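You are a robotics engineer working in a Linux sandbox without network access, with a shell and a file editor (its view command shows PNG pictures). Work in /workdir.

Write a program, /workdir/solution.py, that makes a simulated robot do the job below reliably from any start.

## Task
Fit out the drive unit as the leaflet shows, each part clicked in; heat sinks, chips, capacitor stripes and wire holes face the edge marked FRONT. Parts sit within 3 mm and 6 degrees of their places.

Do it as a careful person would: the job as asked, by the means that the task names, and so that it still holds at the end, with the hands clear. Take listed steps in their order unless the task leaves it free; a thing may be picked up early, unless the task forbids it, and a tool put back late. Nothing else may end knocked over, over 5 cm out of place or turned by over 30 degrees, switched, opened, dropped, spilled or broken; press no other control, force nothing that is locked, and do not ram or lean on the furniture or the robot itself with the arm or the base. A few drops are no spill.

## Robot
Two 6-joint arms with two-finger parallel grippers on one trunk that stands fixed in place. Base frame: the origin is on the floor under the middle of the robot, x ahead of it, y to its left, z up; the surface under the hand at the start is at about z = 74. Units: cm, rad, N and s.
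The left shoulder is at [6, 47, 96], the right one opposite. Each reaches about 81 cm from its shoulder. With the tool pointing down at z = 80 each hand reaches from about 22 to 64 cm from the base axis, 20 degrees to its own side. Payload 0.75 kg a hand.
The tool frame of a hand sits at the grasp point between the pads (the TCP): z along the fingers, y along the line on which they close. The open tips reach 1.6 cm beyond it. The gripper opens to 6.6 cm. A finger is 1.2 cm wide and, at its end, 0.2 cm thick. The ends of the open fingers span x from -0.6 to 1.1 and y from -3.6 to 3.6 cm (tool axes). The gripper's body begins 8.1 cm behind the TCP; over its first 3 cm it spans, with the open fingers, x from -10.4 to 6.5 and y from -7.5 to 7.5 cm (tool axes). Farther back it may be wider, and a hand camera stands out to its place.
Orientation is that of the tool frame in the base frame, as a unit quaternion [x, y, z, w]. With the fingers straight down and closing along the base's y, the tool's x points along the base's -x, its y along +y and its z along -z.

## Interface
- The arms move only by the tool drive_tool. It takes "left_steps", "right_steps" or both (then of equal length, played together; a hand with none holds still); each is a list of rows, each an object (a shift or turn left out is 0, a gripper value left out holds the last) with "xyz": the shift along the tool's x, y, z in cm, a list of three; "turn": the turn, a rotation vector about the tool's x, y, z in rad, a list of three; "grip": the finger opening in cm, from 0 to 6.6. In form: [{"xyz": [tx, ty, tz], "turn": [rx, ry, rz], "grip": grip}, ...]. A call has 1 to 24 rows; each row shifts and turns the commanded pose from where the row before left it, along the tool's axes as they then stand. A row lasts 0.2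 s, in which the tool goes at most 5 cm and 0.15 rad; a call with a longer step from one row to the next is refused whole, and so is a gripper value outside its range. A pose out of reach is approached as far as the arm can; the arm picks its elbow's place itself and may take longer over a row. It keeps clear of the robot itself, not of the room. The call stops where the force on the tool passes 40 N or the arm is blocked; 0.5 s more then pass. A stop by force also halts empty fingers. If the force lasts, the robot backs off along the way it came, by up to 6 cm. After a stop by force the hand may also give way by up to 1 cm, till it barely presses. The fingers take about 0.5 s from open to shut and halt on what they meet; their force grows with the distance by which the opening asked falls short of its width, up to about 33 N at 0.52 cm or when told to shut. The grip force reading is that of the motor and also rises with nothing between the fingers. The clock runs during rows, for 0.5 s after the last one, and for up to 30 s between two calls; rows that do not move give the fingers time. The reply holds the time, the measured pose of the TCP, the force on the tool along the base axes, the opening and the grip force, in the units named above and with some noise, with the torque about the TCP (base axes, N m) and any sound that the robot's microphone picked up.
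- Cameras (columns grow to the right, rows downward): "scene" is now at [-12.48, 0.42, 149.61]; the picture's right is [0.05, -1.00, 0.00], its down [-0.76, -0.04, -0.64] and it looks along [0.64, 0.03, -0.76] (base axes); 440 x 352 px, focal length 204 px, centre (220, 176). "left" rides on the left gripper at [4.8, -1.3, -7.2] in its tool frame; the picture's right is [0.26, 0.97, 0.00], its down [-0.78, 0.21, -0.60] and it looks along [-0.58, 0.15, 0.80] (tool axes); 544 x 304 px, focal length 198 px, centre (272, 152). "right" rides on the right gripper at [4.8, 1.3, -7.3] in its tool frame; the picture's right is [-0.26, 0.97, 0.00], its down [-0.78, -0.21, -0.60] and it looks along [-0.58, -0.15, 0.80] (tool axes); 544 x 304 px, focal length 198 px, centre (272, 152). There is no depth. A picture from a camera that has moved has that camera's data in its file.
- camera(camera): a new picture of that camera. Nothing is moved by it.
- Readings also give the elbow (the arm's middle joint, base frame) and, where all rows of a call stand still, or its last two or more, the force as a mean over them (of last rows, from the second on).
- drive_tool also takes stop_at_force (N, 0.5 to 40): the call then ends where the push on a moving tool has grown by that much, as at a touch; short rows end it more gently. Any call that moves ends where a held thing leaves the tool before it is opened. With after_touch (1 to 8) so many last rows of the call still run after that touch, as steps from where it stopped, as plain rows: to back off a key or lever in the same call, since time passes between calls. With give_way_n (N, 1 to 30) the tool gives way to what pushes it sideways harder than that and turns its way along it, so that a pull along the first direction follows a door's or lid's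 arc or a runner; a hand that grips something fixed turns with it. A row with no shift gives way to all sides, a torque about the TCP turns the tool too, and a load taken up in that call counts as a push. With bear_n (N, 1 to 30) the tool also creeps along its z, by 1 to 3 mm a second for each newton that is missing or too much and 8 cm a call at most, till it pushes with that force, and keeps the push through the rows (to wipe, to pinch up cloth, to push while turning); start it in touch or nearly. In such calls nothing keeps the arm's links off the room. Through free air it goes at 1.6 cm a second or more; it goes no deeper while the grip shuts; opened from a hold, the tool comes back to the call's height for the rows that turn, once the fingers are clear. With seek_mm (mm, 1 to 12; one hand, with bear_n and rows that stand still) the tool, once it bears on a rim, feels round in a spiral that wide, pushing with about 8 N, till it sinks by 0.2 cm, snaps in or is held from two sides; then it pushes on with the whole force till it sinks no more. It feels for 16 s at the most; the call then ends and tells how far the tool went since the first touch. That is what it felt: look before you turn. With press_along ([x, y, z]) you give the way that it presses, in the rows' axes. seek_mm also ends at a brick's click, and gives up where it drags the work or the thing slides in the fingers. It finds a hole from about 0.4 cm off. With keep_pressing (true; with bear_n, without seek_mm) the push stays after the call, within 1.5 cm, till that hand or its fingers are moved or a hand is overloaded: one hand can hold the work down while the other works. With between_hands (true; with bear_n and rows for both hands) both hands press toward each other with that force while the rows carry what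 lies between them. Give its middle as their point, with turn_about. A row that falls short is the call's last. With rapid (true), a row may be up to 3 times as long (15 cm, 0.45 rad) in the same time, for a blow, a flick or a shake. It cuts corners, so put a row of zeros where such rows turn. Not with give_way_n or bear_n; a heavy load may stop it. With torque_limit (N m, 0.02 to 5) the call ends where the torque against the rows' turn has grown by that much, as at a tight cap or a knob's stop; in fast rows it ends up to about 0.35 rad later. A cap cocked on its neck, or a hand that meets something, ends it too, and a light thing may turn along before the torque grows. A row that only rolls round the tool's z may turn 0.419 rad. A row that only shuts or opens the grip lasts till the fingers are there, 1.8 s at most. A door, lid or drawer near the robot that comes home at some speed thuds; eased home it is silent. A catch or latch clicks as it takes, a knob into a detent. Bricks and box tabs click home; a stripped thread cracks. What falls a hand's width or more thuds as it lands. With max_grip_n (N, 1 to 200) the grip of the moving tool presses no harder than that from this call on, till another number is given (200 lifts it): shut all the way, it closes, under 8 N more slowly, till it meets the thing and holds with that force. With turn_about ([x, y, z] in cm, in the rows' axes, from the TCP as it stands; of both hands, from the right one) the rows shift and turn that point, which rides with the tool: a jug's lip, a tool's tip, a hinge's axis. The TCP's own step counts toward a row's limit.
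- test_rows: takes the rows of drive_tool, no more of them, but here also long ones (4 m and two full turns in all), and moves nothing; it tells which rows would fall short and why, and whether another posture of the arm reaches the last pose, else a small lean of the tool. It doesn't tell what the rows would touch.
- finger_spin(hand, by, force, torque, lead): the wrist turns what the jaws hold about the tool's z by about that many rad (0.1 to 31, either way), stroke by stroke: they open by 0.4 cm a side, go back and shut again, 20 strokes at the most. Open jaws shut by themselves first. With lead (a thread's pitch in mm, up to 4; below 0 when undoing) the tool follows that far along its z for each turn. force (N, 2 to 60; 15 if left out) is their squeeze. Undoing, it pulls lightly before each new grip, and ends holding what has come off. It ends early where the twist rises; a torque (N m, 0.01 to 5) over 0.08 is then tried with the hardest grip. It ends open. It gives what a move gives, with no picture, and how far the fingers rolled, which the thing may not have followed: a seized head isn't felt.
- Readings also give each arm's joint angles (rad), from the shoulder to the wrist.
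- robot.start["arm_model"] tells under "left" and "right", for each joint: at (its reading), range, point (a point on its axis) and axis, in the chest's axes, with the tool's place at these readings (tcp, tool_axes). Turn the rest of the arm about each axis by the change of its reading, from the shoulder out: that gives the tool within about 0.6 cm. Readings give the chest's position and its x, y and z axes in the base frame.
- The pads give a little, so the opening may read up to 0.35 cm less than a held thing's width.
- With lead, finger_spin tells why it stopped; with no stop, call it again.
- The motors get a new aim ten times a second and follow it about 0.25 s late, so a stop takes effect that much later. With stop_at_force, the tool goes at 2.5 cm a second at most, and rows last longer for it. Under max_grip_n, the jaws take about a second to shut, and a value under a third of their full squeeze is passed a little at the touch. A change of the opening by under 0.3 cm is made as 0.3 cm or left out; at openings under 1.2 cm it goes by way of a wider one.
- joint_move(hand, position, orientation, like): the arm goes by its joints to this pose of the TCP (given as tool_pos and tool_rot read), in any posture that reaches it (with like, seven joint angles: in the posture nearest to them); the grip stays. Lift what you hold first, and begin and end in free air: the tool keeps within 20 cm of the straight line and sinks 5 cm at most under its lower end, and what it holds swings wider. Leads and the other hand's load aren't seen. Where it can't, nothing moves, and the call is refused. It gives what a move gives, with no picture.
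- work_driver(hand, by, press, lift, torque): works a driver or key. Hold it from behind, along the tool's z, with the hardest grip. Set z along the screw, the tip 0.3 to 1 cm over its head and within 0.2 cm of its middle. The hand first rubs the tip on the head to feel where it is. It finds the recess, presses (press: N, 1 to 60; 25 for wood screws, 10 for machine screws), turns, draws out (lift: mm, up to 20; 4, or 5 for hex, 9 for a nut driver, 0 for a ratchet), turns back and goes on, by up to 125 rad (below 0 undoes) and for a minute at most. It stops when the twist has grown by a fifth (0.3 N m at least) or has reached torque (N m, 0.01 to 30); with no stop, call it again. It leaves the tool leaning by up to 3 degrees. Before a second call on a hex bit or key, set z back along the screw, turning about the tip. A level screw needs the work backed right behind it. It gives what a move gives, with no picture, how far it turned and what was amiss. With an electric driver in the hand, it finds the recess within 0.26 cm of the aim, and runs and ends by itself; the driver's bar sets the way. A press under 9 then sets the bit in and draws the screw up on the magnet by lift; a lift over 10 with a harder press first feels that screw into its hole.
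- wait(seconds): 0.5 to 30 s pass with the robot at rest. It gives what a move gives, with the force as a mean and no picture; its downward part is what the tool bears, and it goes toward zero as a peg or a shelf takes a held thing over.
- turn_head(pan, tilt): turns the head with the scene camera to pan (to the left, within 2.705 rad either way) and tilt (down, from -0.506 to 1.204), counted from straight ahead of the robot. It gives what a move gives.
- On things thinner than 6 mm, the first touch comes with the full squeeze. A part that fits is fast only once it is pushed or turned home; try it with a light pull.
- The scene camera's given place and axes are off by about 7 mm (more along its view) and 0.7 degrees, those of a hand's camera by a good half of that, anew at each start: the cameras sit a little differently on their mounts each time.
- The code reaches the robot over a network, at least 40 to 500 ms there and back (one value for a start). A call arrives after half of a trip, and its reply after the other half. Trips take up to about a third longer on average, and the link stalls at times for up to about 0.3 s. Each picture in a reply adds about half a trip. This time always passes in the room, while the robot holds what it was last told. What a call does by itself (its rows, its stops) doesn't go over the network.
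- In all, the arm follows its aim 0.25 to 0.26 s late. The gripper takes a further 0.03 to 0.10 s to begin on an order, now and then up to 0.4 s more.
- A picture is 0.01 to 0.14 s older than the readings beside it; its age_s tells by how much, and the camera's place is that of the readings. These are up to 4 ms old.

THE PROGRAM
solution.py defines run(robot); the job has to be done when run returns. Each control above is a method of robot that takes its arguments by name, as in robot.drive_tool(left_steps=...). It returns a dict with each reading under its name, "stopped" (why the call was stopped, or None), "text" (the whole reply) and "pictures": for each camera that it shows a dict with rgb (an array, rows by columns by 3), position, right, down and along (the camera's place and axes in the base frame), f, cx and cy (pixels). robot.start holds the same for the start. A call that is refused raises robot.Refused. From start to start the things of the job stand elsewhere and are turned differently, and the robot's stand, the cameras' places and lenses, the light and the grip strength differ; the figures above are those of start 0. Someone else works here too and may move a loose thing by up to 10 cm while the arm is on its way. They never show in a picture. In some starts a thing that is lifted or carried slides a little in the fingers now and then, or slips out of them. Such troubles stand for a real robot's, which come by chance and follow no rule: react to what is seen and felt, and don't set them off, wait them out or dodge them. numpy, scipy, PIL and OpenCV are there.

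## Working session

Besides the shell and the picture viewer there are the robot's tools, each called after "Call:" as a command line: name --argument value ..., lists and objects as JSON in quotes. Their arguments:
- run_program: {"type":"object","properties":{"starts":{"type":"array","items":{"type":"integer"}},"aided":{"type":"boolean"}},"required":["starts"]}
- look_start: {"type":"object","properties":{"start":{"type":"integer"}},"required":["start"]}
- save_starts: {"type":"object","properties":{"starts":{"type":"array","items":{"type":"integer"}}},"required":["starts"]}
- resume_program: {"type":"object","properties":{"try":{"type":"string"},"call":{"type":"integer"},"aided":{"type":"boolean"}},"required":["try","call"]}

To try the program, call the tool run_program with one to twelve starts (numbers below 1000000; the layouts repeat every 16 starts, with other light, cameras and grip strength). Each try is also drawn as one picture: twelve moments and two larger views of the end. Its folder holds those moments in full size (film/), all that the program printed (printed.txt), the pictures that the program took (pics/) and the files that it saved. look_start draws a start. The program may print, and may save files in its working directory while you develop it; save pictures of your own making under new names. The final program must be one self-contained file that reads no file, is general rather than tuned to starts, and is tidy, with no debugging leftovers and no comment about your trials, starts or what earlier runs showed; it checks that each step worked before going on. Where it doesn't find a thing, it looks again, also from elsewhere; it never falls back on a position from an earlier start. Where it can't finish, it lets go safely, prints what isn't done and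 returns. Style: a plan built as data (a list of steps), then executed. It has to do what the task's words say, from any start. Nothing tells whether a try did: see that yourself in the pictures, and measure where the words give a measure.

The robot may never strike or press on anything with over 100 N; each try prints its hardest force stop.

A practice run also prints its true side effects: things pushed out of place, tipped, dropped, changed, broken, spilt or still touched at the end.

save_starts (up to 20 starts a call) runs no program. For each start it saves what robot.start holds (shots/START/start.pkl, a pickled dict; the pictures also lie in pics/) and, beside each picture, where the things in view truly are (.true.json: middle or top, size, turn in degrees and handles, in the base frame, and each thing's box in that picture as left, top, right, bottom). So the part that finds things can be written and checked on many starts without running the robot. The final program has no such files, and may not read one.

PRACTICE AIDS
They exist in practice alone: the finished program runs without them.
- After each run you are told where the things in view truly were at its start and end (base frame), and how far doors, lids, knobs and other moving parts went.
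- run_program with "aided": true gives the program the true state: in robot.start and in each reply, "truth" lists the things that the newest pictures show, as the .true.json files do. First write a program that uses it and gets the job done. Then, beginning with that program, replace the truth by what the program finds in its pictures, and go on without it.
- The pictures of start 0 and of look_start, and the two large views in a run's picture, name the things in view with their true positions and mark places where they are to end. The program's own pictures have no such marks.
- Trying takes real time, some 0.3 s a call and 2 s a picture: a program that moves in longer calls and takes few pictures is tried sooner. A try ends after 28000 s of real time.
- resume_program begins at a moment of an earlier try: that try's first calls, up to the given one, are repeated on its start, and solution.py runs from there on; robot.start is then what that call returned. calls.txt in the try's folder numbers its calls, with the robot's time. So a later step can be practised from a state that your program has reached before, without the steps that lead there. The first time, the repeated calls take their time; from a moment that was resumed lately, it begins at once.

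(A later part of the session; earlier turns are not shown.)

```bash
cd /workdir && cat src/e_scan.py src/f_body.py
```

```text
# ---------------------------------------------------------------- telling things by their colours

# How much darker and brighter than its paint a surface may look, as logarithms.
SHADES = dict(mat=(-0.42, 0.3), steel=(-0.7, 0.3), white=(-0.55, 0.3), fin=(-1.2, 0.5), sleeve=(-0.6, 0.12),
              hole=(-1, 0.5), tan=(-1.0, 0.2), copper=(-0.9, 0.25), black=(-0.8, 0.25), navy=(-0.7, 0.35))
FACES = [np.eye(3), rot_x(np.pi), rot_x(np.pi / 2), rot_y(np.pi / 2), rot_x(-np.pi / 2), rot_y(-np.pi / 2)]
Blob = namedtuple('Blob', 'place pixel names whole')


def tones_of(rgb):
    return np.log(np.asarray(rgb, 'f') + 12) @ np.array([[1, -0.5, 1 / 3], [-1, -0.5, 1 / 3], [0, 1, 1 / 3]], 'f')


def misfit(tones, paint):
    """How unlike a paint each pixel is, from 0 to 5."""
    u, v, light = tones_of(PAINT[paint])
    vivid, (darkest, brightest) = np.hypot(u, v), SHADES.get(paint, (-0.7, 0.2))
    axes = np.array([[u, v, 0], [-v, u, 0], [0, 0, vivid]]) / vivid / [[0.05 + 0.2 * vivid], [0.035 + 0.07 * vivid], [0.1]]
    off = np.abs(cv2.transform(tones, np.c_[axes, -axes @ (u, v, light + (darkest + brightest) / 2)]))
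    off[..., 2] = (off[..., 2] - 5 * (brightest - darkest)).clip(0)
    return np.minimum(cv2.transform(off * off, np.full((1, 3), 0.5)), 5)


def opened(mask, size):
    return cv2.morphologyEx(mask.astype(np.uint8), cv2.MORPH_OPEN, np.ones((size, size), np.uint8))


def islands(mask, least=1):
    """The pixel places of each connected area, the largest first."""
    _, labels, stats, _ = cv2.connectedComponentsWithStats(mask.astype(np.uint8))
    order = 1 + np.argsort(-stats[1:, cv2.CC_STAT_AREA])
    return [np.argwhere(labels == i)[:, ::-1] + 0.5 for i in order if stats[i, cv2.CC_STAT_AREA] >= least]


def hull_of(pixels, like):
    return cv2.fillConvexPoly(np.zeros(like.shape, np.uint8), cv2.convexHull(pixels.astype(np.int32)), 1)


def rests_of(kind):
    """The ways a part can lie."""
    if kind.sort == 'capacitor':
        return FACES[:2] + [FACES[2] @ rot_z(roll) for roll in np.arange(6) * np.pi / 3]
    if kind.paint == 'navy':
        return FACES[::2]
    return FACES[:{1: 6, 2: 4, 4: 3}[kind.turns]]


class Scan:
    """A view read against what is known of the room."""

    def __init__(self, view, room):
        self.view, self.room = view, room
        rgb = blur(view.rgb.astype('f'), 0.5)
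        red, green, blue = (few := rgb[::3, ::3].reshape(-1, 3)).T
        bluish = few[(blue > 1.15 * red) & (blue < 2 * red) & (green > 1.08 * red) & (blue > green) & (blue > 70)]
        tones = tones_of(rgb * np.float32(PAINT['mat'] / np.median(np.vstack([bluish, [PAINT['mat']] * 300]), 0)))
        self.misfits = {paint: misfit(tones, paint) for paint in PAINT}
        self.misfits['fin'] = np.min([self.misfits[mirrored] for mirrored in ('fin', 'steel', 'sleeve', 'mat')], 0)
        patches = islands(opened(self.misfits['mat'] < 1, 5), 300)
        self.mat = hull_of(np.vstack(patches + [np.zeros((0 if patches else 1, 2))]), view.free)
        self.known = self.near = self.ground = None

    def expect(self):
        """Works out how unlike the known things and the mat each pixel is."""
        view, shape = self.view, self.room.shape()
        faces, self.near = view.draw(carry(inverse(view.pose), shape.quads))
        paints = np.r_[0, np.array([list(PAINT).index(p) for p in shape.paints])[shape.patch]][faces]
        self.ground = np.full(faces.shape, 5, 'f')
        for i in np.flatnonzero(np.bincount(paints.ravel())):
            np.minimum(self.ground, self.misfits[list(PAINT)[i]], self.ground, where=grow(np.uint8(paints == i), 2) > 0)
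        self.known = self.mat | (paints > 0)
        for box in self.room.leaflet + [STAND]:
            outline = Shape()
            outline.box(0, 0, 2 * box.half[:2], -box.half[2], box.half[2], 'white')
            self.known &= view.draw(carry(inverse(view.pose) @ box.pose, outline.quads))[1] <= self.near
        self.ground[self.known == 0] = 1.5

    def blobs(self, afar=False):
        """The spots that nothing known accounts for."""
        view = self.view
        self.expect()
        usable = self.known * (view.free > 0)
        likest = np.min([self.misfits[paint] for paint in {kind.paint for kind in KINDS.values()} | {'black', 'steel'}], 0)
        odd = (self.ground > (3.5 if afar else likest + 2)) * usable
        edge = grow(np.pad(1 - usable[1:-1, 1:-1], 1, constant_values=1), 3)
        odd = opened(odd, 2) if afar else opened(cv2.morphologyEx(odd, cv2.MORPH_CLOSE, np.ones((3, 3))), 3)
        blobs = []
        for pixels in islands(odd, 6):
            pixel = pixels.mean(0)
            place = view.places(pixel, TABLE + 1.5)
            place = view.places(pixel, self.room.heights(place[None])[0] + 1.5)
            u, v = pixels.T.astype(int)
            each = (carry(inverse(view.pose), place)[2] / view.f) ** 2
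            areas = {name: (self.misfits[kind.paint][v, u] < 2).sum() * each for name, kind in KINDS.items()}
            names = [name for name in KINDS if areas[name] > max(0.25 * max(areas.values()), 0.2)]
            if len(u) * each > 1.2:
                blobs.append(Blob(place, pixel, names or ['capacitor'], not edge[v, u].any()))
        return blobs

    def hides(self, part, near):
        """Where a known thing is well in front of a part that has these inverse depths."""
        return self.near > near * (1 + self.near * (0.3 if part.kind.sort == 'card' and part.pose[2, 2] > 0.9 else 1.2))

    def shown(self, part):
        """Row, column and paint of the pixels at which a part is in sight."""
        view, shape, pose = self.view, part.shape, inverse(self.view.pose) @ part.pose
        faces, near = view.draw(carry(pose, shape.quads))
        v, u = np.nonzero(faces * ~self.hides(part, near) * view.free)
        return v, u, np.array(shape.paints)[shape.patch[faces[v, u] - 1]]

    def lacks(self, part):
        """Whether a part ought to be in plain sight and is not."""
        v, u, paints = self.shown(part)
        there = grow(opened(self.misfits[part.kind.paint] < 3, 2), 2)[v, u][paints == part.kind.paint]
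        whole = len(there) > 250 and min(u.min(), v.min(), self.view.width - u.max(), self.view.height - v.max()) > 5
        return whole and there.mean() < 0.2

    def guesses(self, name, pixel):
        """Rough poses of a part near a pixel, each after its score and the name."""
        view, kind = self.view, KINDS[name]
        shape, camera = kind.shape, inverse(view.pose)
        around = circle(0, 0, 1.2, 0, 6) + view.places(pixel, TABLE + 2)
        levels = set(self.room.heights(around).round(1))
        levels |= {TABLE + 0.4} if TABLE + 1.3 in levels else set()
        size = view.f * norm(shape.high - shape.low) / max(carry(camera, around[0])[2], 6)
        scale = max(1, round(size / 26))
        reach, half = 8, int(0.7 * size / scale) + 1
        paints = sorted(set(shape.paints))
        maps = np.dstack([shrink(cv2.getRectSubPix((self.ground - self.misfits[paint]) * view.free,
                                                   (2 * scale * (half + reach),) * 2, tuple(pixel - 0.5)), scale) for paint in paints])
        windows = np.lib.stride_tricks.sliding_window_view(maps, (2 * half, 2 * half, len(paints)))
        inks = np.vstack([np.zeros(len(paints)), np.array(shape.paints)[shape.patch, None] == paints]).astype('f')
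        centre = (np.array([view.cx, view.cy]) - pixel) / scale + half
        lies = [(rot_z(yaw * DEG) @ rest, floor - ((shape.quads - shape.middle) @ rest[2]).min())
                for floor in levels for rest in rests_of(kind)
                for yaw in range(0, 360 // kind.turns if abs(rest[2, 2]) > 0.5 else 360, 15)]
        stamps = []
        for rot, height in lies:
            quads = carry(camera @ pose_of(view.places(pixel, height), rot), shape.quads - shape.middle)
            stamps.append(inks[draw(quads, view.f / scale, *centre, 2 * half, 2 * half)[0]].ravel())
        found = []
        for (rot, height), scores in zip(lies, np.array(stamps) @ windows.reshape(-1, len(stamps[0])).T):
            place = view.places(pixel + scale * (np.array(divmod(scores.argmax(), 2 * reach + 1))[::-1] - reach), height)
            score = scores.max() * scale ** 2 * (1.1 if rot[2, 2] > 0.9 else 1)
            found.append((score, name, pose_of(place - rot @ shape.middle, rot)))
        return found

    def refine(self, part, odds=1.0, reach=0):
        """A part fitted to this view and scored."""
        view, pose = self.view, inverse(self.view.pose) @ part.pose
        near = grow(view.draw(carry(pose, part.shape.quads))[1], 3)
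        clear = view.without((near > 0) & self.hides(part, near))
        start = slide(clear, part.shape, pose, 2, reach)[1] if reach else pose
        fit = Fit(clear, part.shape, start, (2, 2, 1, 1, 1), part.info, pose)
        part = Part(part.name, view.pose @ fit.pose, part.info + fit.info)
        v, u, paints = self.shown(part)
        gain = self.ground[v, u].sum() - sum(self.misfits[paint][v, u] @ (paints == paint) for paint in set(paints))
        part.match, part.gain = fit.match, gain / (len(u) + 30)
        if fit.match > 0.55 and gain > 0.9 * (len(u) + 30):
            part.score = odds * (gain + 4 * fit.evidence()) * (1.04 if part.pose[2, 2] > 0.9 else 1)
        return part

    def follow(self, part, odds=1.0):
        """A part that is known from another view, fitted to this one."""
        info = np.linalg.inv(np.linalg.inv(part.info) + np.diag(np.repeat((0.35, 0.8 * DEG), 3) ** 2))
        return self.refine(Part(part.name, part.pose, info), odds, 14)

    def recognise(self, names, pixel, earlier=None):
        """The part that lies at a pixel, with the rivals that are nearly as likely; or None."""
        rough = sorted((guess for name in names for guess in self.guesses(name, pixel)), key=lambda guess: -guess[0])
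        chosen = []
        for score, name, pose in rough:
            if len(chosen) == 10 or score <= 0.75 * rough[0][0]:
                break
            part = self.room.lying(name, pose)
            if not any(part.like(other, 0.4) for other in chosen):
                chosen.append(part)
        found = [self.refine(part, 0.9) for part in chosen]
        found += [self.follow(rival, rival.score / earlier.score) for rival in earlier.rivals] if earlier else []
        found.sort(key=lambda part: -part.score)
        if not found or found[0].score <= 0:
            return None
        for part in found:
            if part.score > 0.82 * found[0].score and not any(part.like(other, 0.15) for other in found[0].rivals):
                found[0].rivals.append(part)
        found[0].looks = earlier.looks + 1 if earlier else 1
        return found[0]

    def slab(self, shape, paints, height, turns):
        """The pose of a large, flat thing of these paints on the mat; or None."""
        view = self.view
        mask = np.uint8(np.min([self.misfits[paint] for paint in paints], 0) < 2.5) * self.mat * (view.free > 0)
        fits = []
        for pixels in islands(opened(cv2.morphologyEx(mask, cv2.MORPH_CLOSE, np.ones((7, 7))), 11), 400)[:2]:
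            middle, _, angle = cv2.minAreaRect(view.places(pixels, TABLE + height)[:, :2].astype('f'))
            for quarter in range(4 // turns):
                pose = inverse(view.pose) @ pose_of((*middle, TABLE), rot_z((angle + 90 * quarter) * DEG))
                start = slide(view, shape, pose, 1, 6, (-0.08, 0, 0.08))[1]
                fits.append(Fit(view, shape, start, (1,) * 4, belief(np.eye(3), (3, 3, 0.1), (0.005, 0.005, 0.2)), pose))
        fit = max(fits, key=Fit.evidence, default=None)
        return level(view.pose @ fit.pose) if fit and fit.match > 0.5 else None

    def leaflet(self):
        """A box round the leaflet, which leans back from the mat, in a list that may be empty."""
        view = self.view
        for pixels in islands(opened(self.misfits['white'] < 1.5, 2) & self.mat, 200)[:1]:
            lowest = [(u, pixels[pixels[:, 0] == u, 1].max() + 0.5) for u in np.unique(pixels[:, 0])]
            places = view.places(lowest, TABLE)[:, :2]
            along, through = cv2.fitLine(places.astype('f'), cv2.DIST_L1, 0, 0.01, 0.01).reshape(2, 2)
            edge = places[np.abs((places - through) @ (along[1], -along[0])) < 2]
            foot = pose_of((*(edge[0] + edge[-1]) / 2, TABLE), rot_z(-np.arctan(along[0] / along[1])))
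            start = slide(view, LEAFLET, inverse(view.pose) @ foot, 1, 4)[1]
            prior = belief(np.eye(3), (2, 2, 0.05), (0.01, 0.02, 0.1))
            fit = Fit(view, LEAFLET, start, (1,) * 4, prior, inverse(view.pose) @ foot)
            foot = level(view.pose @ fit.pose) if fit.match > 0.3 else foot
            return [box_of(foot @ pose_of(rot=rot_y(0.46)), (-0.3, -21.5, 0), (20, 21.5, 30))]
        return []


# ---------------------------------------------------------------- moving

BACK_OFF, LIFT = 5.5, 6.0


class Setback(Exception):
    """Something did not go as meant; the step is taken up again from what is seen then."""


def eased(length):
    """Fractions of a way that is this many full rows long, starting and ending gently."""
    for count in itertools.count(1):
        speeds = np.minimum(np.minimum(np.arange(1, count + 1), np.arange(count, 0, -1)) / 3, 1)
        if speeds.sum() >= length:
            return np.cumsum(speeds) / speeds.sum()


class Body:
    """The two arms and their moves."""

    def __init__(self, robot, room):
        self.robot, self.room = robot, room
        self.arms = [Arm(name, robot.start) for name in ('left', 'right')]
        self.chance, self.clicks = np.random.default_rng(0), 0

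    def other(self, arm):
        return self.arms[arm is self.arms[0]]

    def note(self, reply):
        for arm in self.arms:
            arm.note(reply)
            if reply['stopped']:
                arm.aim, arm.strain = arm.reading, np.zeros(6)
        self.clicks += 'snap' in reply['text']
        return reply

    def play(self, arm, rows, **options):
        try:
            return self.note(self.robot.drive_tool(**{f'{arm.name}_steps': rows}, **options))
        except self.robot.Refused as refusal:
            raise Setback(str(refusal)) from None

    def drive(self, arm, aims, grip=None):
        """Plays commanded poses, one to a row."""
        for first in range(0, len(aims), 24):
            poses = [arm.aim, *aims[first:first + 24]]
            steps = [step_between(a, b).tolist() for a, b in zip(poses, poses[1:])]
            rows = [dict(xyz=step[:3], turn=step[3:]) for step in steps]
            if grip is not None and first == 0:
                rows[0]['grip'] = float(grip)
            reply = self.play(arm, rows)
            if reply['stopped']:
                raise Setback(reply['stopped'])
            if 'out of reach' in reply['text']:
                # A stop makes the commanded pose known again.
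                arm.aim = arm.reading
                self.play(arm, [dict(xyz=[0, 0, -0.25])] * 4 + [dict(xyz=[0, 0, 0.25])] * 4, stop_at_force=0.5)
                raise Setback(f'the {arm.name} arm fell short')
            arm.aim = poses[-1]
            for change in np.diff(arm.angles(np.array(poses)), axis=0):
                arm.strain = np.clip(arm.strain + change, -PLAY, PLAY)
        return reply

    def grip(self, arm, gap, rows=1):
        return self.drive(arm, [arm.aim] * rows, gap)

    def line(self, start, end, speed):
        step = step_between(start, end)
        return [stepped(start, step * t) for t in eased(max(norm(step[:3]) / speed, norm(step[3:]) / 0.1))]

    def swing(self, arm, way):
        """Commanded poses along a way through joint angles."""
        aims = []
        for a, b in zip(way, way[1:]):
            samples = arm.counted(np.linspace(a, b, 9))
            length = 8 * max(max(d / 4.6, r / 0.142) for d, r in map(apart, samples, samples[1:]))
            aims += list(arm.counted(a + eased(length)[:, None] * (b - a)))
        return aims

    def room_for(self, arm, joints, gap, boxes):
        """For each set of joint angles the gaps to the known things, to what may lie about and to the other arm."""
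        other, balls = self.other(arm), arm_balls(arm, joints, gap)
        others = arm_balls(other, other.joints, other.gap)
        return np.stack([clearance(boxes, balls), clearance([CLUTTER], balls), gap_between(balls, others)], -1)

    def way_to(self, arm, start, goal, gap):
        """Joint angles to pass through so that the arm stays clear."""
        boxes = self.room.boxes()
        ends = np.minimum(self.room_for(arm, np.array([start, goal]), gap, boxes), 2.8)

        def shortfall(way):
            joints = np.vstack([np.linspace(a, b, 2 + int(np.abs(b - a) @ (30, 30, 20, 10, 10, 5))) for a, b in zip(way, way[1:])])
            places = arm.links(joints)[2][:, :3, 3]
            wanted = np.minimum(ends + 0.25 * cdist(places, places[[0, -1]])[..., None] - 0.3, 2.8).min(1)
            return (wanted - self.room_for(arm, joints, gap, boxes)).max()

        def raised(joints, by, fold):
            return np.clip(joints + (0, -by - fold, 1.6 * fold, 0, by - 0.6 * fold, 0), LOWEST, HIGHEST)

        ways = [[start, goal]]
        for by, fold in ((0.1, 0), (0.1, 0.2), (0.22, 0), (0.22, 0.35), (0.35, 0.6)):
            a, b = raised(start, by, fold), raised(goal, by, fold)
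            ways += [[start, b, goal], [start, a, goal], [start, a, b, goal]]
        for _ in range(25):
            a, b = (raised(j + self.chance.normal(0, 0.2, 6), *self.chance.uniform(0, 0.4, 2)) for j in (start, goal))
            ways.append([start, a, b, goal])
        tried = []
        for way in ways:
            tried.append(shortfall(way))
            if tried[-1] <= 0:
                break
        if min(tried) > 1.5:
            raise Setback(f'no clear way for the {arm.name} arm')
        return ways[np.argmin(tried)]

    def travel(self, arm, pose, grip=None):
        """Goes through free air to a pose, roughly."""
        start, goal = arm.angles(arm.aim) + arm.errors[:6], arm.joints_for(pose)
        if slack(goal) < -0.1:
            raise Setback(f'out of reach for the {arm.name} arm')
        way = self.way_to(arm, start, goal, arm.gap if grip is None else grip)
        self.drive(arm, self.swing(arm, way), grip)

    def glide(self, arm, pose, speed=1.5, grip=None):
        """Goes straight to a pose, commanding each soft joint as far ahead as it will trail."""
        poses = [arm.reading] + self.line(arm.reading, arm.counted(arm.joints_for(pose)), speed)
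        joints = arm.angles(np.array(poses))
        lead, strain, aims = arm.angles(arm.aim) - joints[0] - arm.strain, arm.strain, []
        for before, after in zip(joints, joints[1:]):
            change = after - before
            strain = np.clip(strain + np.where(np.abs(change) > 0.001, 12 * change, 0), -PLAY, PLAY)
            aims += [before + lead + strain] * (not aims) + [after + lead + strain]
        return self.drive(arm, list(arm.links(np.array(aims))[2]), grip)

    def nudge(self, arm, change):
        """Turns joints a little, taking up their play first."""
        strain = np.clip(arm.strain + 8 * change, -PLAY, PLAY)
        return self.turn(arm, change + (strain - arm.strain) * (1, 0.75, 0, 1, 1, 1))

    def turn(self, arm, change, rows=1):
        joints = arm.angles(arm.aim) + np.linspace(0, change, rows + 1)[1:]
        return self.drive(arm, list(arm.links(joints)[2]))

    def settle(self, arm, pose, point=TIP, within=(0.1, 0.1, 0.12), moves=5):
        """Brings a point of the hand to where it would be at a pose."""
        for _ in range(moves):
            miss = carry(pose, point) - carry(arm.pose, point)
            LOG('  settle', miss, dstep(arm.pose, pose)[3:])  #D
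            if norm(miss / (0.4, 0.4, 0.9)) > 1 or apart(arm.pose, pose)[1] > 2 * DEG:
                self.glide(arm, pose, 1.0)
            elif norm(miss[:2] / within[:2]) > 1 or abs(miss[2]) > within[2]:
                self.nudge(arm, arm.change_for(point, miss if abs(miss[2]) > within[2] else miss[:2]))
            else:
                break
        if norm((carry(pose, point) - carry(arm.pose, point)) / np.add(within, (0.5, 0.5, 0.9))) > 1:
            raise Setback(f'the {arm.name} hand does not get to its place')

    def press(self, arm, foot, goal, rim, force):
        """Steers the foot of a held part down past a rim to a place and pushes, up to a force; tells whether it clicked."""
        lead = arm.angles(arm.aim) - arm.angles(arm.reading) - arm.strain
        sink, push = arm.change_for(foot, -Z), -arm.slopes(foot)[2] / STIFFNESS
        spring, clicks = sink[1] / push[1], self.clicks
        load, share, pauses, owed = 0.0, 0.8, 5, -0.5 * arm.strain * (0, 0, 1, 0, 0, 0)
        for _ in range(32):
            miss = goal - carry(arm.pose, foot)
            steering = load < 4 and -miss[2] > rim - 0.35
            step = 0.22 if steering else 0.3 if load < 5 else 0.45
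            if steering and pauses and -miss[2] < rim + 0.45 and norm(miss[:2]) > 0.14:
                step, pauses = 0.04, pauses - 1
            aside = arm.change_for(foot, 0.75 * miss[:2] * steering)
            play = np.clip(arm.strain + 8 * aside, -PLAY, PLAY) - arm.strain
            ahead = step * (share * sink + (1 - share) * spring * push * (load > 1))
            change = aside + play * (1, 0, 0, 0, 0, 0) + owed + ahead
            change[1] = step * sink[1]
            felt = self.turn(arm, change, 2)[f'{arm.name}_contact_force'][2] - 2
            sunk = goal[2] - miss[2] - carry(arm.pose, foot)[2]
            gained = max(0.0, min(load + (step - sunk) * spring, felt)) - load
            load, share = load + gained, np.clip(sunk / step, 0.15, 0.9) if step > 0.1 else 0.7
            owed = gained * push + (sunk * sink - ahead) * (not steering)
            LOG('  press', carry(arm.pose, foot) - goal, 'load', load, felt, step)  #D
            if self.clicks > clicks or load > force or felt > force + 6 or miss[2] + sunk > 1.0:
                break
        self.turn(arm, arm.angles(arm.reading) + lead - arm.angles(arm.aim), 3)
        arm.strain = np.zeros(6)
        return self.clicks > clicks

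    def lift(self, arm):
        """Raises a hand, first with a light pull; tells whether what it holds came along."""
        start = arm.pose
        for _ in range(2):
            self.glide(arm, shifted(start, 1.3 * Z))
            if arm.pose[2, 3] > start[2, 3] + 0.55:
                self.glide(arm, shifted(start, LIFT * Z))
                return True
        self.turn(arm, arm.angles(arm.reading) - arm.angles(arm.aim), 4)
        return False

    def viewpoint(self, arm, place, distance=10.0, unlike=()):
        """A clear pose from which the arm's camera sees a place, not along the given lines of sight; or None."""
        away = place - arm.shoulder
        tilts, spins = (a.ravel() * DEG for a in np.meshgrid(np.arange(-15, 76, 15), np.arange(0, 360, 20)))
        rots = rot_z(np.arctan2(away[1], away[0])) @ turns(1, -tilts) @ turns(2, spins) @ DOWN
        poses = poses_of(place - rots @ (0.9 - 0.08 * distance, 0, distance), rots)
        joints = arm.joints_for(poses)
        costs = 3 * tilts ** 2 + 0.4 * np.abs(joints - arm.joints).max(1)
        sights = place - (poses @ arm.mount)[:, :3, 3]
        for sight in unlike:
            costs += 25 * (sights @ sight / norm(sights, axis=1) / norm(sight) - 0.8).clip(0)
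        boxes = self.room.boxes()
        for i in np.argsort(costs):
            if slack(joints[i]) > 0 and self.room_for(arm, joints[i], arm.gap, boxes).min() > 2.4:
                return poses[i]
        return None

    def park(self, arm, grip=None):
        pose = pose_of((33, 46 * arm.side, 97), DOWN)
        if apart(arm.pose, pose)[0] > 5:
            self.travel(arm, pose, grip)
```

```bash
cd /workdir && cat src/g_eyes.py
```

```text
# ---------------------------------------------------------------- looking

# How far a hand's true pose strays from its calibrated one.
STRAY = np.diag(np.repeat((0.06, 0.25 * DEG), 3) ** 2)


class Eyes:
    """Takes pictures, and learns the place of the board and the errors of the arms from them."""

    def __init__(self, body):
        self.body, self.robot, self.room = body, body.robot, body.room
        self.state = np.zeros(33)
        self.doubt = np.diag(np.r_[ARM_SPREADS, ARM_SPREADS, 0, 0, 0] ** 2)
        self.scene, self.hints, self.lost = None, [], []

    def view(self, arm, offer=False):
        """A picture by a hand's camera; the other hand's fingers count as in the way unless they offer a part."""
        SNAP(self)  #D
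        view = View(self.robot.camera(camera=arm.name)['pictures'][arm.name])
        view.arm, view.reading = arm, arm.reading
        return self.set_up(view, offer)

    def set_up(self, view, offer=False):
        arm = view.arm
        view.pose = arm.truly(view.reading) @ arm.mount
        view.free = 1 - grow(arm.fingers(view), 2)
        return view.without(self.outline(view, self.body.other(arm), not offer))

    def outline(self, view, arm, fingers=True):
        """The pixels that an arm covers in a view from elsewhere."""
        camera = inverse(view.pose)
        faces, _ = view.draw(carry(camera @ arm.pose, hand_shape(arm.gap, 11, arm.part, arm.hold).quads))
        mask = grow(np.float32(faces * fingers > 0), 3)
        for *middle, radius in placed(camera, np.vstack([placed(arm.pose, hand_balls(arm.side, 0, BODY)), link_balls(arm, arm.joints)])):
            if middle[2] > radius:
                cv2.circle(mask, view.pixels(np.array(middle)).astype(int).tolist(), int(view.f * radius / middle[2]), 1, -1)
        return mask

    def adopt(self, state):
        self.state = state
        self.body.arms[0].errors, self.body.arms[1].errors = state[:15], state[15:30]
        self.room.board = pose_of((*state[30:32], TABLE), rot_z(state[32]))

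    def put_board(self, pose):
        self.adopt(np.r_[self.state[:30], pose[:2, 3], np.arctan2(pose[1, 0], pose[0, 0])])
        self.doubt[30:] = self.doubt[:, 30:] = 0
        self.doubt[30:, 30:] = np.diag((1.5, 1.5, 0.04)) ** 2

    def board_from(self, view, state):
        errors = state[:15] if view.arm.side > 0 else state[15:30]
        return inverse(view.arm.truly(view.reading, errors) @ view.arm.mount) @ pose_of((*state[30:32], TABLE), rot_z(state[32]))

    def linearised(self, view, state):
        pose = self.board_from(view, state)
        slopes = np.array([step_between(pose, self.board_from(view, state + d)) for d in 1e-4 * np.eye(33)]).T / 1e-4
        lever = adjoint(inverse(view.arm.mount @ pose))
        return pose, slopes, slopes @ self.doubt @ slopes.T + lever @ STRAY @ lever.T

    def sight_board(self, view):
        """The board's pose as this view has it, or None; what is learnt goes into the calibration."""
        shape, arm, clear = board_shape(self.room.filled), view.arm, view
        if arm.part:
            clear = view.without(view.draw(carry(inverse(arm.mount) @ arm.hold, arm.part.shape.quads))[0] > 0)
        self.doubt[30:, 30:] += np.diag((0.02, 0.02, 0.001)) ** 2
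        expected, slopes, doubt = self.linearised(view, self.state)
        prior, pose = np.linalg.inv(doubt), expected
        if np.trace(doubt[:3, :3]) > 0.2:
            pose = slide(clear, shape, pose, 4, 45, (-0.06, 0, 0.06))[1]
        fit = Fit(clear, shape, pose, (4, 4, 2, 2, 1, 1), prior, expected)
        miss = step_between(expected, fit.pose)
        LOG('  board', fit.match, miss @ prior @ miss, dstep(expected, fit.pose)); view.fit = fit  #D
        if fit.match < 0.45 or miss @ prior @ miss > 60:
            return None
        state = self.state
        for _ in range(2):
            expected, slopes, doubt = self.linearised(view, state)
            miss = step_between(expected, fit.pose) + slopes @ (state - self.state)
            state = self.state + self.doubt @ slopes.T @ np.linalg.solve(doubt, miss)
        noise = np.linalg.inv(fit.info + 1e-3 * np.eye(6))
        self.doubt -= self.doubt @ slopes.T @ np.linalg.solve(doubt + noise, slopes @ self.doubt)
        self.adopt(state)
        view.pose = view.arm.truly(view.reading) @ view.arm.mount
        return view.pose @ fit.pose

    def overview(self):
        """The scene camera's picture, with the arms out of the way."""
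        for arm in self.body.arms:
            self.body.park(arm)
        view = View(self.robot.camera(camera='scene')['pictures']['scene'])
        view.pose = view.pose if self.scene is None else self.scene
        for arm in self.body.arms:
            view = view.without(self.outline(view, arm))
        return Scan(view, self.room)

    def find_board(self):
        """The board's pose as the scene camera has it; the head turns if it is not in sight."""
        for pan, tilt in ((0, 0.9), (0.35, 0.95), (-0.35, 0.95), (0, 0.9)):
            scan = self.overview()
            pose = scan.slab(board_shape(self.room.filled), ('pcb', 'leaf'), PCB, 1)
            if pose is not None:
                self.put_board(pose)
                return scan, pose
            self.body.note(self.robot.turn_head(pan=pan, tilt=tilt))
            self.scene = None
        raise Setback('the drive unit is not in sight')

    def keep_board(self, view):
        """The board's pose in a view that ought to show it well; it is sought anew if it has been moved."""
        pose = self.sight_board(view)
        if pose is None:
            self.put_board(self.room.board)
            pose = self.sight_board(view)
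        if pose is None:
            self.body.glide(view.arm, shifted(view.arm.pose, 4 * Z))
            self.find_board()
            raise Setback('the drive unit is not where it was')
        return pose

    def calibrate(self, arm):
        """Looks at the board from several sides; tells whether it was seen."""
        away = self.room.board[:3, 3] - arm.shoulder
        heading, reach = rot_z(np.arctan2(away[1], away[0])), min(norm(away[:2]), 56)
        views = [self.view(arm)]
        for spin, tilt, short, height in ((0, 10, 0, 92), (70, 0, 3, 86), (-70, 15, 2, 87)):
            rot = heading @ rot_y(-tilt * DEG) @ rot_z(spin * DEG) @ DOWN
            for back in range(short, 30, 3):
                pose = pose_of(arm.shoulder * (1, 1, 0) + heading @ (reach - back, 0, height), rot)
                if self.body.room_for(arm, arm.joints_for(pose), OPEN, self.room.boxes()).min() > 2.9:
                    break
            self.body.travel(arm, pose, OPEN)
            views.append(self.view(arm))
        arm.find_mount(views)
        seen = [self.sight_board(self.set_up(view)) is not None for view in views[1:]]
        self.body.park(arm)
        return sum(seen) > 1

    def get_bearings(self):
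        """Finds board, leaflet and tray, and calibrates the arms and the scene camera on the board."""
        for arm in self.body.arms:
            scan, board = self.find_board()
            self.room.leaflet = scan.leaflet()
            if not self.calibrate(arm):
                raise Setback(f'the {arm.name} camera does not make out the drive unit')
        camera = scan.view.pose[:3, 3]
        a, b = (carry(pose, PCB * Z) - camera for pose in (board, self.room.board))
        self.scene = scan.view.pose = pose_of(camera, rot_of(np.cross(a, b) / norm(a) / norm(b)) @ scan.view.pose[:3, :3])
        self.room.leaflet, self.room.tray = scan.leaflet(), scan.slab(TRAY, ('black',), 1.3, 2)

    def sight_tray(self, view):
        fit = Fit(view, TRAY, inverse(view.pose) @ self.room.tray, (4, 4, 2, 2), belief(np.eye(3), (0.5, 0.5, 0.3), 0.012))
        LOG('  tray', fit.match, dstep(self.room.tray, view.pose @ fit.pose))  #D
        if fit.match > 0.55:
            self.room.tray = level(view.pose @ fit.pose)

    def read(self, view, wanted=None):
        """Brings the room up to date with a view; gives the wanted part as it now lies, or None."""
        room = self.room
        for shape, pose, sight in ((board_shape(room.filled), room.board, self.sight_board), (TRAY, room.tray, self.sight_tray)):
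            if pose is not None and ((view.draw(carry(inverse(view.pose) @ pose, shape.quads))[0] > 0) * view.free).mean() > 0.07:
                sight(view)
        scan = Scan(view, room)
        if wanted:
            room.parts.remove(wanted)
            self.follow_neighbours(scan, wanted.middle)
            scan.expect()
            pixel = view.pixels(carry(inverse(view.pose), wanted.middle))
            old = wanted  #D
            wanted = scan.recognise({rival.name for rival in wanted.rivals}, pixel, wanted)
            LOG('  wanted', wanted and (wanted.name, round(wanted.match, 2), round(float(wanted.gain), 1), dstep(old.pose, wanted.pose), len(wanted.rivals)))  #D
            if wanted:
                room.add(wanted)
        scan.expect()
        LOG('  gone', [part.name for part in room.parts if part is not wanted and scan.lacks(part)])  #D
        room.parts = [part for part in room.parts if part is wanted or not scan.lacks(part)]
        for blob in scan.blobs():
            self.explain(scan, blob)
        SAVE('read', overlay(view, room.shape(), inverse(view.pose)))  #D
        return wanted

    def follow_neighbours(self, scan, place):
        """Corrects the places of the parts round a place."""
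        for part in [part for part in self.room.parts if norm(part.middle - place) < 6.5]:
            self.room.parts.remove(part)
            scan.expect()
            seen = scan.follow(part)
            if seen.score and seen.match > 0.7 and norm(seen.middle - part.middle) < 1.5:
                for rival, shift in itertools.product(part.rivals, [(seen.middle - part.middle) * (1, 1, 0)]):
                    rival.pose = shifted(rival.pose, shift)
            self.room.parts.append(part)

    def explain(self, scan, blob):
        """Lists the part that a spot shows, or keeps the spot for a nearer look."""
        sight, missing = blob.place - scan.view.pose[:3, 3], self.missing()
        on_board = self.room.off_board(blob.place) < 0
        names = [name for name in blob.names if name in missing or not on_board]
        if not names or self.known(blob.place) or norm(sight) > 45:
            return
        if blob.whole and norm(sight) < 24 and sight[2] < -0.65 * norm(sight):
            part = scan.recognise(names, blob.pixel)
            LOG('  blob', blob.place, part and (part.name, part.middle, 'up', part.pose[2, :3], round(part.match, 2), round(float(part.gain), 1), len(part.rivals)))  #D
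            if part and self.known(part.middle):
                return
            if part and (part.match > 0.7 and part.gain > 1.4 or part.name in missing and not on_board):
                self.room.add(part)
                scan.expect()
                return
        self.hints.append((norm(sight) + 10 * on_board, blob))

    def known(self, place):
        """Whether a known part, loose or fitted, lies at a place."""
        room = self.room
        things = [(part.shape, part.pose) for part in room.parts]
        things += [(KINDS[step.part].shape, room.board @ seat_of(step)) for step in room.filled]
        return any(distances(box_of(pose, shape.low, shape.high), place) < 0.4 for shape, pose in things)

    def missing(self):
        there = [part.name for part in self.room.parts + [arm.part for arm in self.body.arms if arm.part]]
        return Counter(step.part for step in PLAN if step not in self.room.filled) - Counter(there)

    def look_at(self, place, unlike=()):
        """A near view of a place by a free hand, or None."""
        body = self.body
        for distance, arm in itertools.product((10, 15, 20), sorted(body.arms, key=lambda arm: -arm.side * place[1])):
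            if norm(body.other(arm).pose[:3, 3] - place) < 30:
                body.park(body.other(arm))
            pose = body.viewpoint(arm, place, distance, unlike)
            if pose is not None:
                body.travel(arm, pose, OPEN)
                return self.view(arm)
        return None

    def places(self, names, thorough):
        """Where to look for parts of these names, the likeliest places first."""
        def hinted(within, most):
            for _ in range(most):
                hints = [hint for hint in self.hints if hint[0] < within and not self.known(hint[1].place)
                         and set(hint[1].names) & set(self.missing()) & names]
                if hints:
                    place = min(hints, key=lambda hint: hint[0])[1].place
                    self.hints = [hint for hint in self.hints if norm(hint[1].place - place) > 3]
                    yield place

        yield from self.lost
        yield from hinted(34, 3)
        blobs = sorted(self.overview().blobs(afar=True), key=lambda blob: (not names & set(blob.names), -blob.place[1]))
        yield from (blob.place for blob in blobs if self.room.off_board(blob.place) > 0)
        yield from hinted(45 if thorough else 24, 8)
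        yield from (np.array([x, 44 * side, TABLE + 1.5]) for side in (1, -1) for x in (34, 48))
        yield from hinted(45 if thorough else 24, 4)
        if thorough:
            over = carry(self.room.board, list(itertools.product((-9, 0, 9), (-5, 5), [PCB + 1])))
            for place in itertools.chain(over, ((x, y, TABLE + 1.5) for y in range(60, -61, -15) for x in (24, 40, 56, 72))):
                yield np.array(place)
                yield from hinted(34, 2)

    def search(self, name=None):
        """Looks round for all parts that are still to be fitted, or everywhere for one of a name."""
        def found():
            return any(part.name == name for part in self.room.parts) if name else not self.missing()

        looks = []
        for place in self.places({name} if name else set(KINDS), bool(name)) if self.lost or not found() else ():
            sights = [sight for spot, sight in looks if norm(spot - place) < 3]
            if len(sights) < 2 and not self.known(place):
                LOG(' look at', place, len(sights))  #D
                view = self.look_at(place, sights)
                if view:
                    looks.append((place, place - view.pose[:3, 3]))
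                    self.read(view)
            if found():
                break
        self.lost = []

    def make_sure(self, part):
        """Looks at a part from more sides while it might lie another way round."""
        sights = []
        while part and len(part.rivals) > 1 and len(sights) < 3:
            LOG(' make sure', part.name, [round(float(r.score / part.score), 2) for r in part.rivals])  #D
            view = self.look_at(part.middle, sights)
            if not view:
                break
            sights.append(part.middle - view.pose[:3, 3])
            part = self.read(view, part)
```

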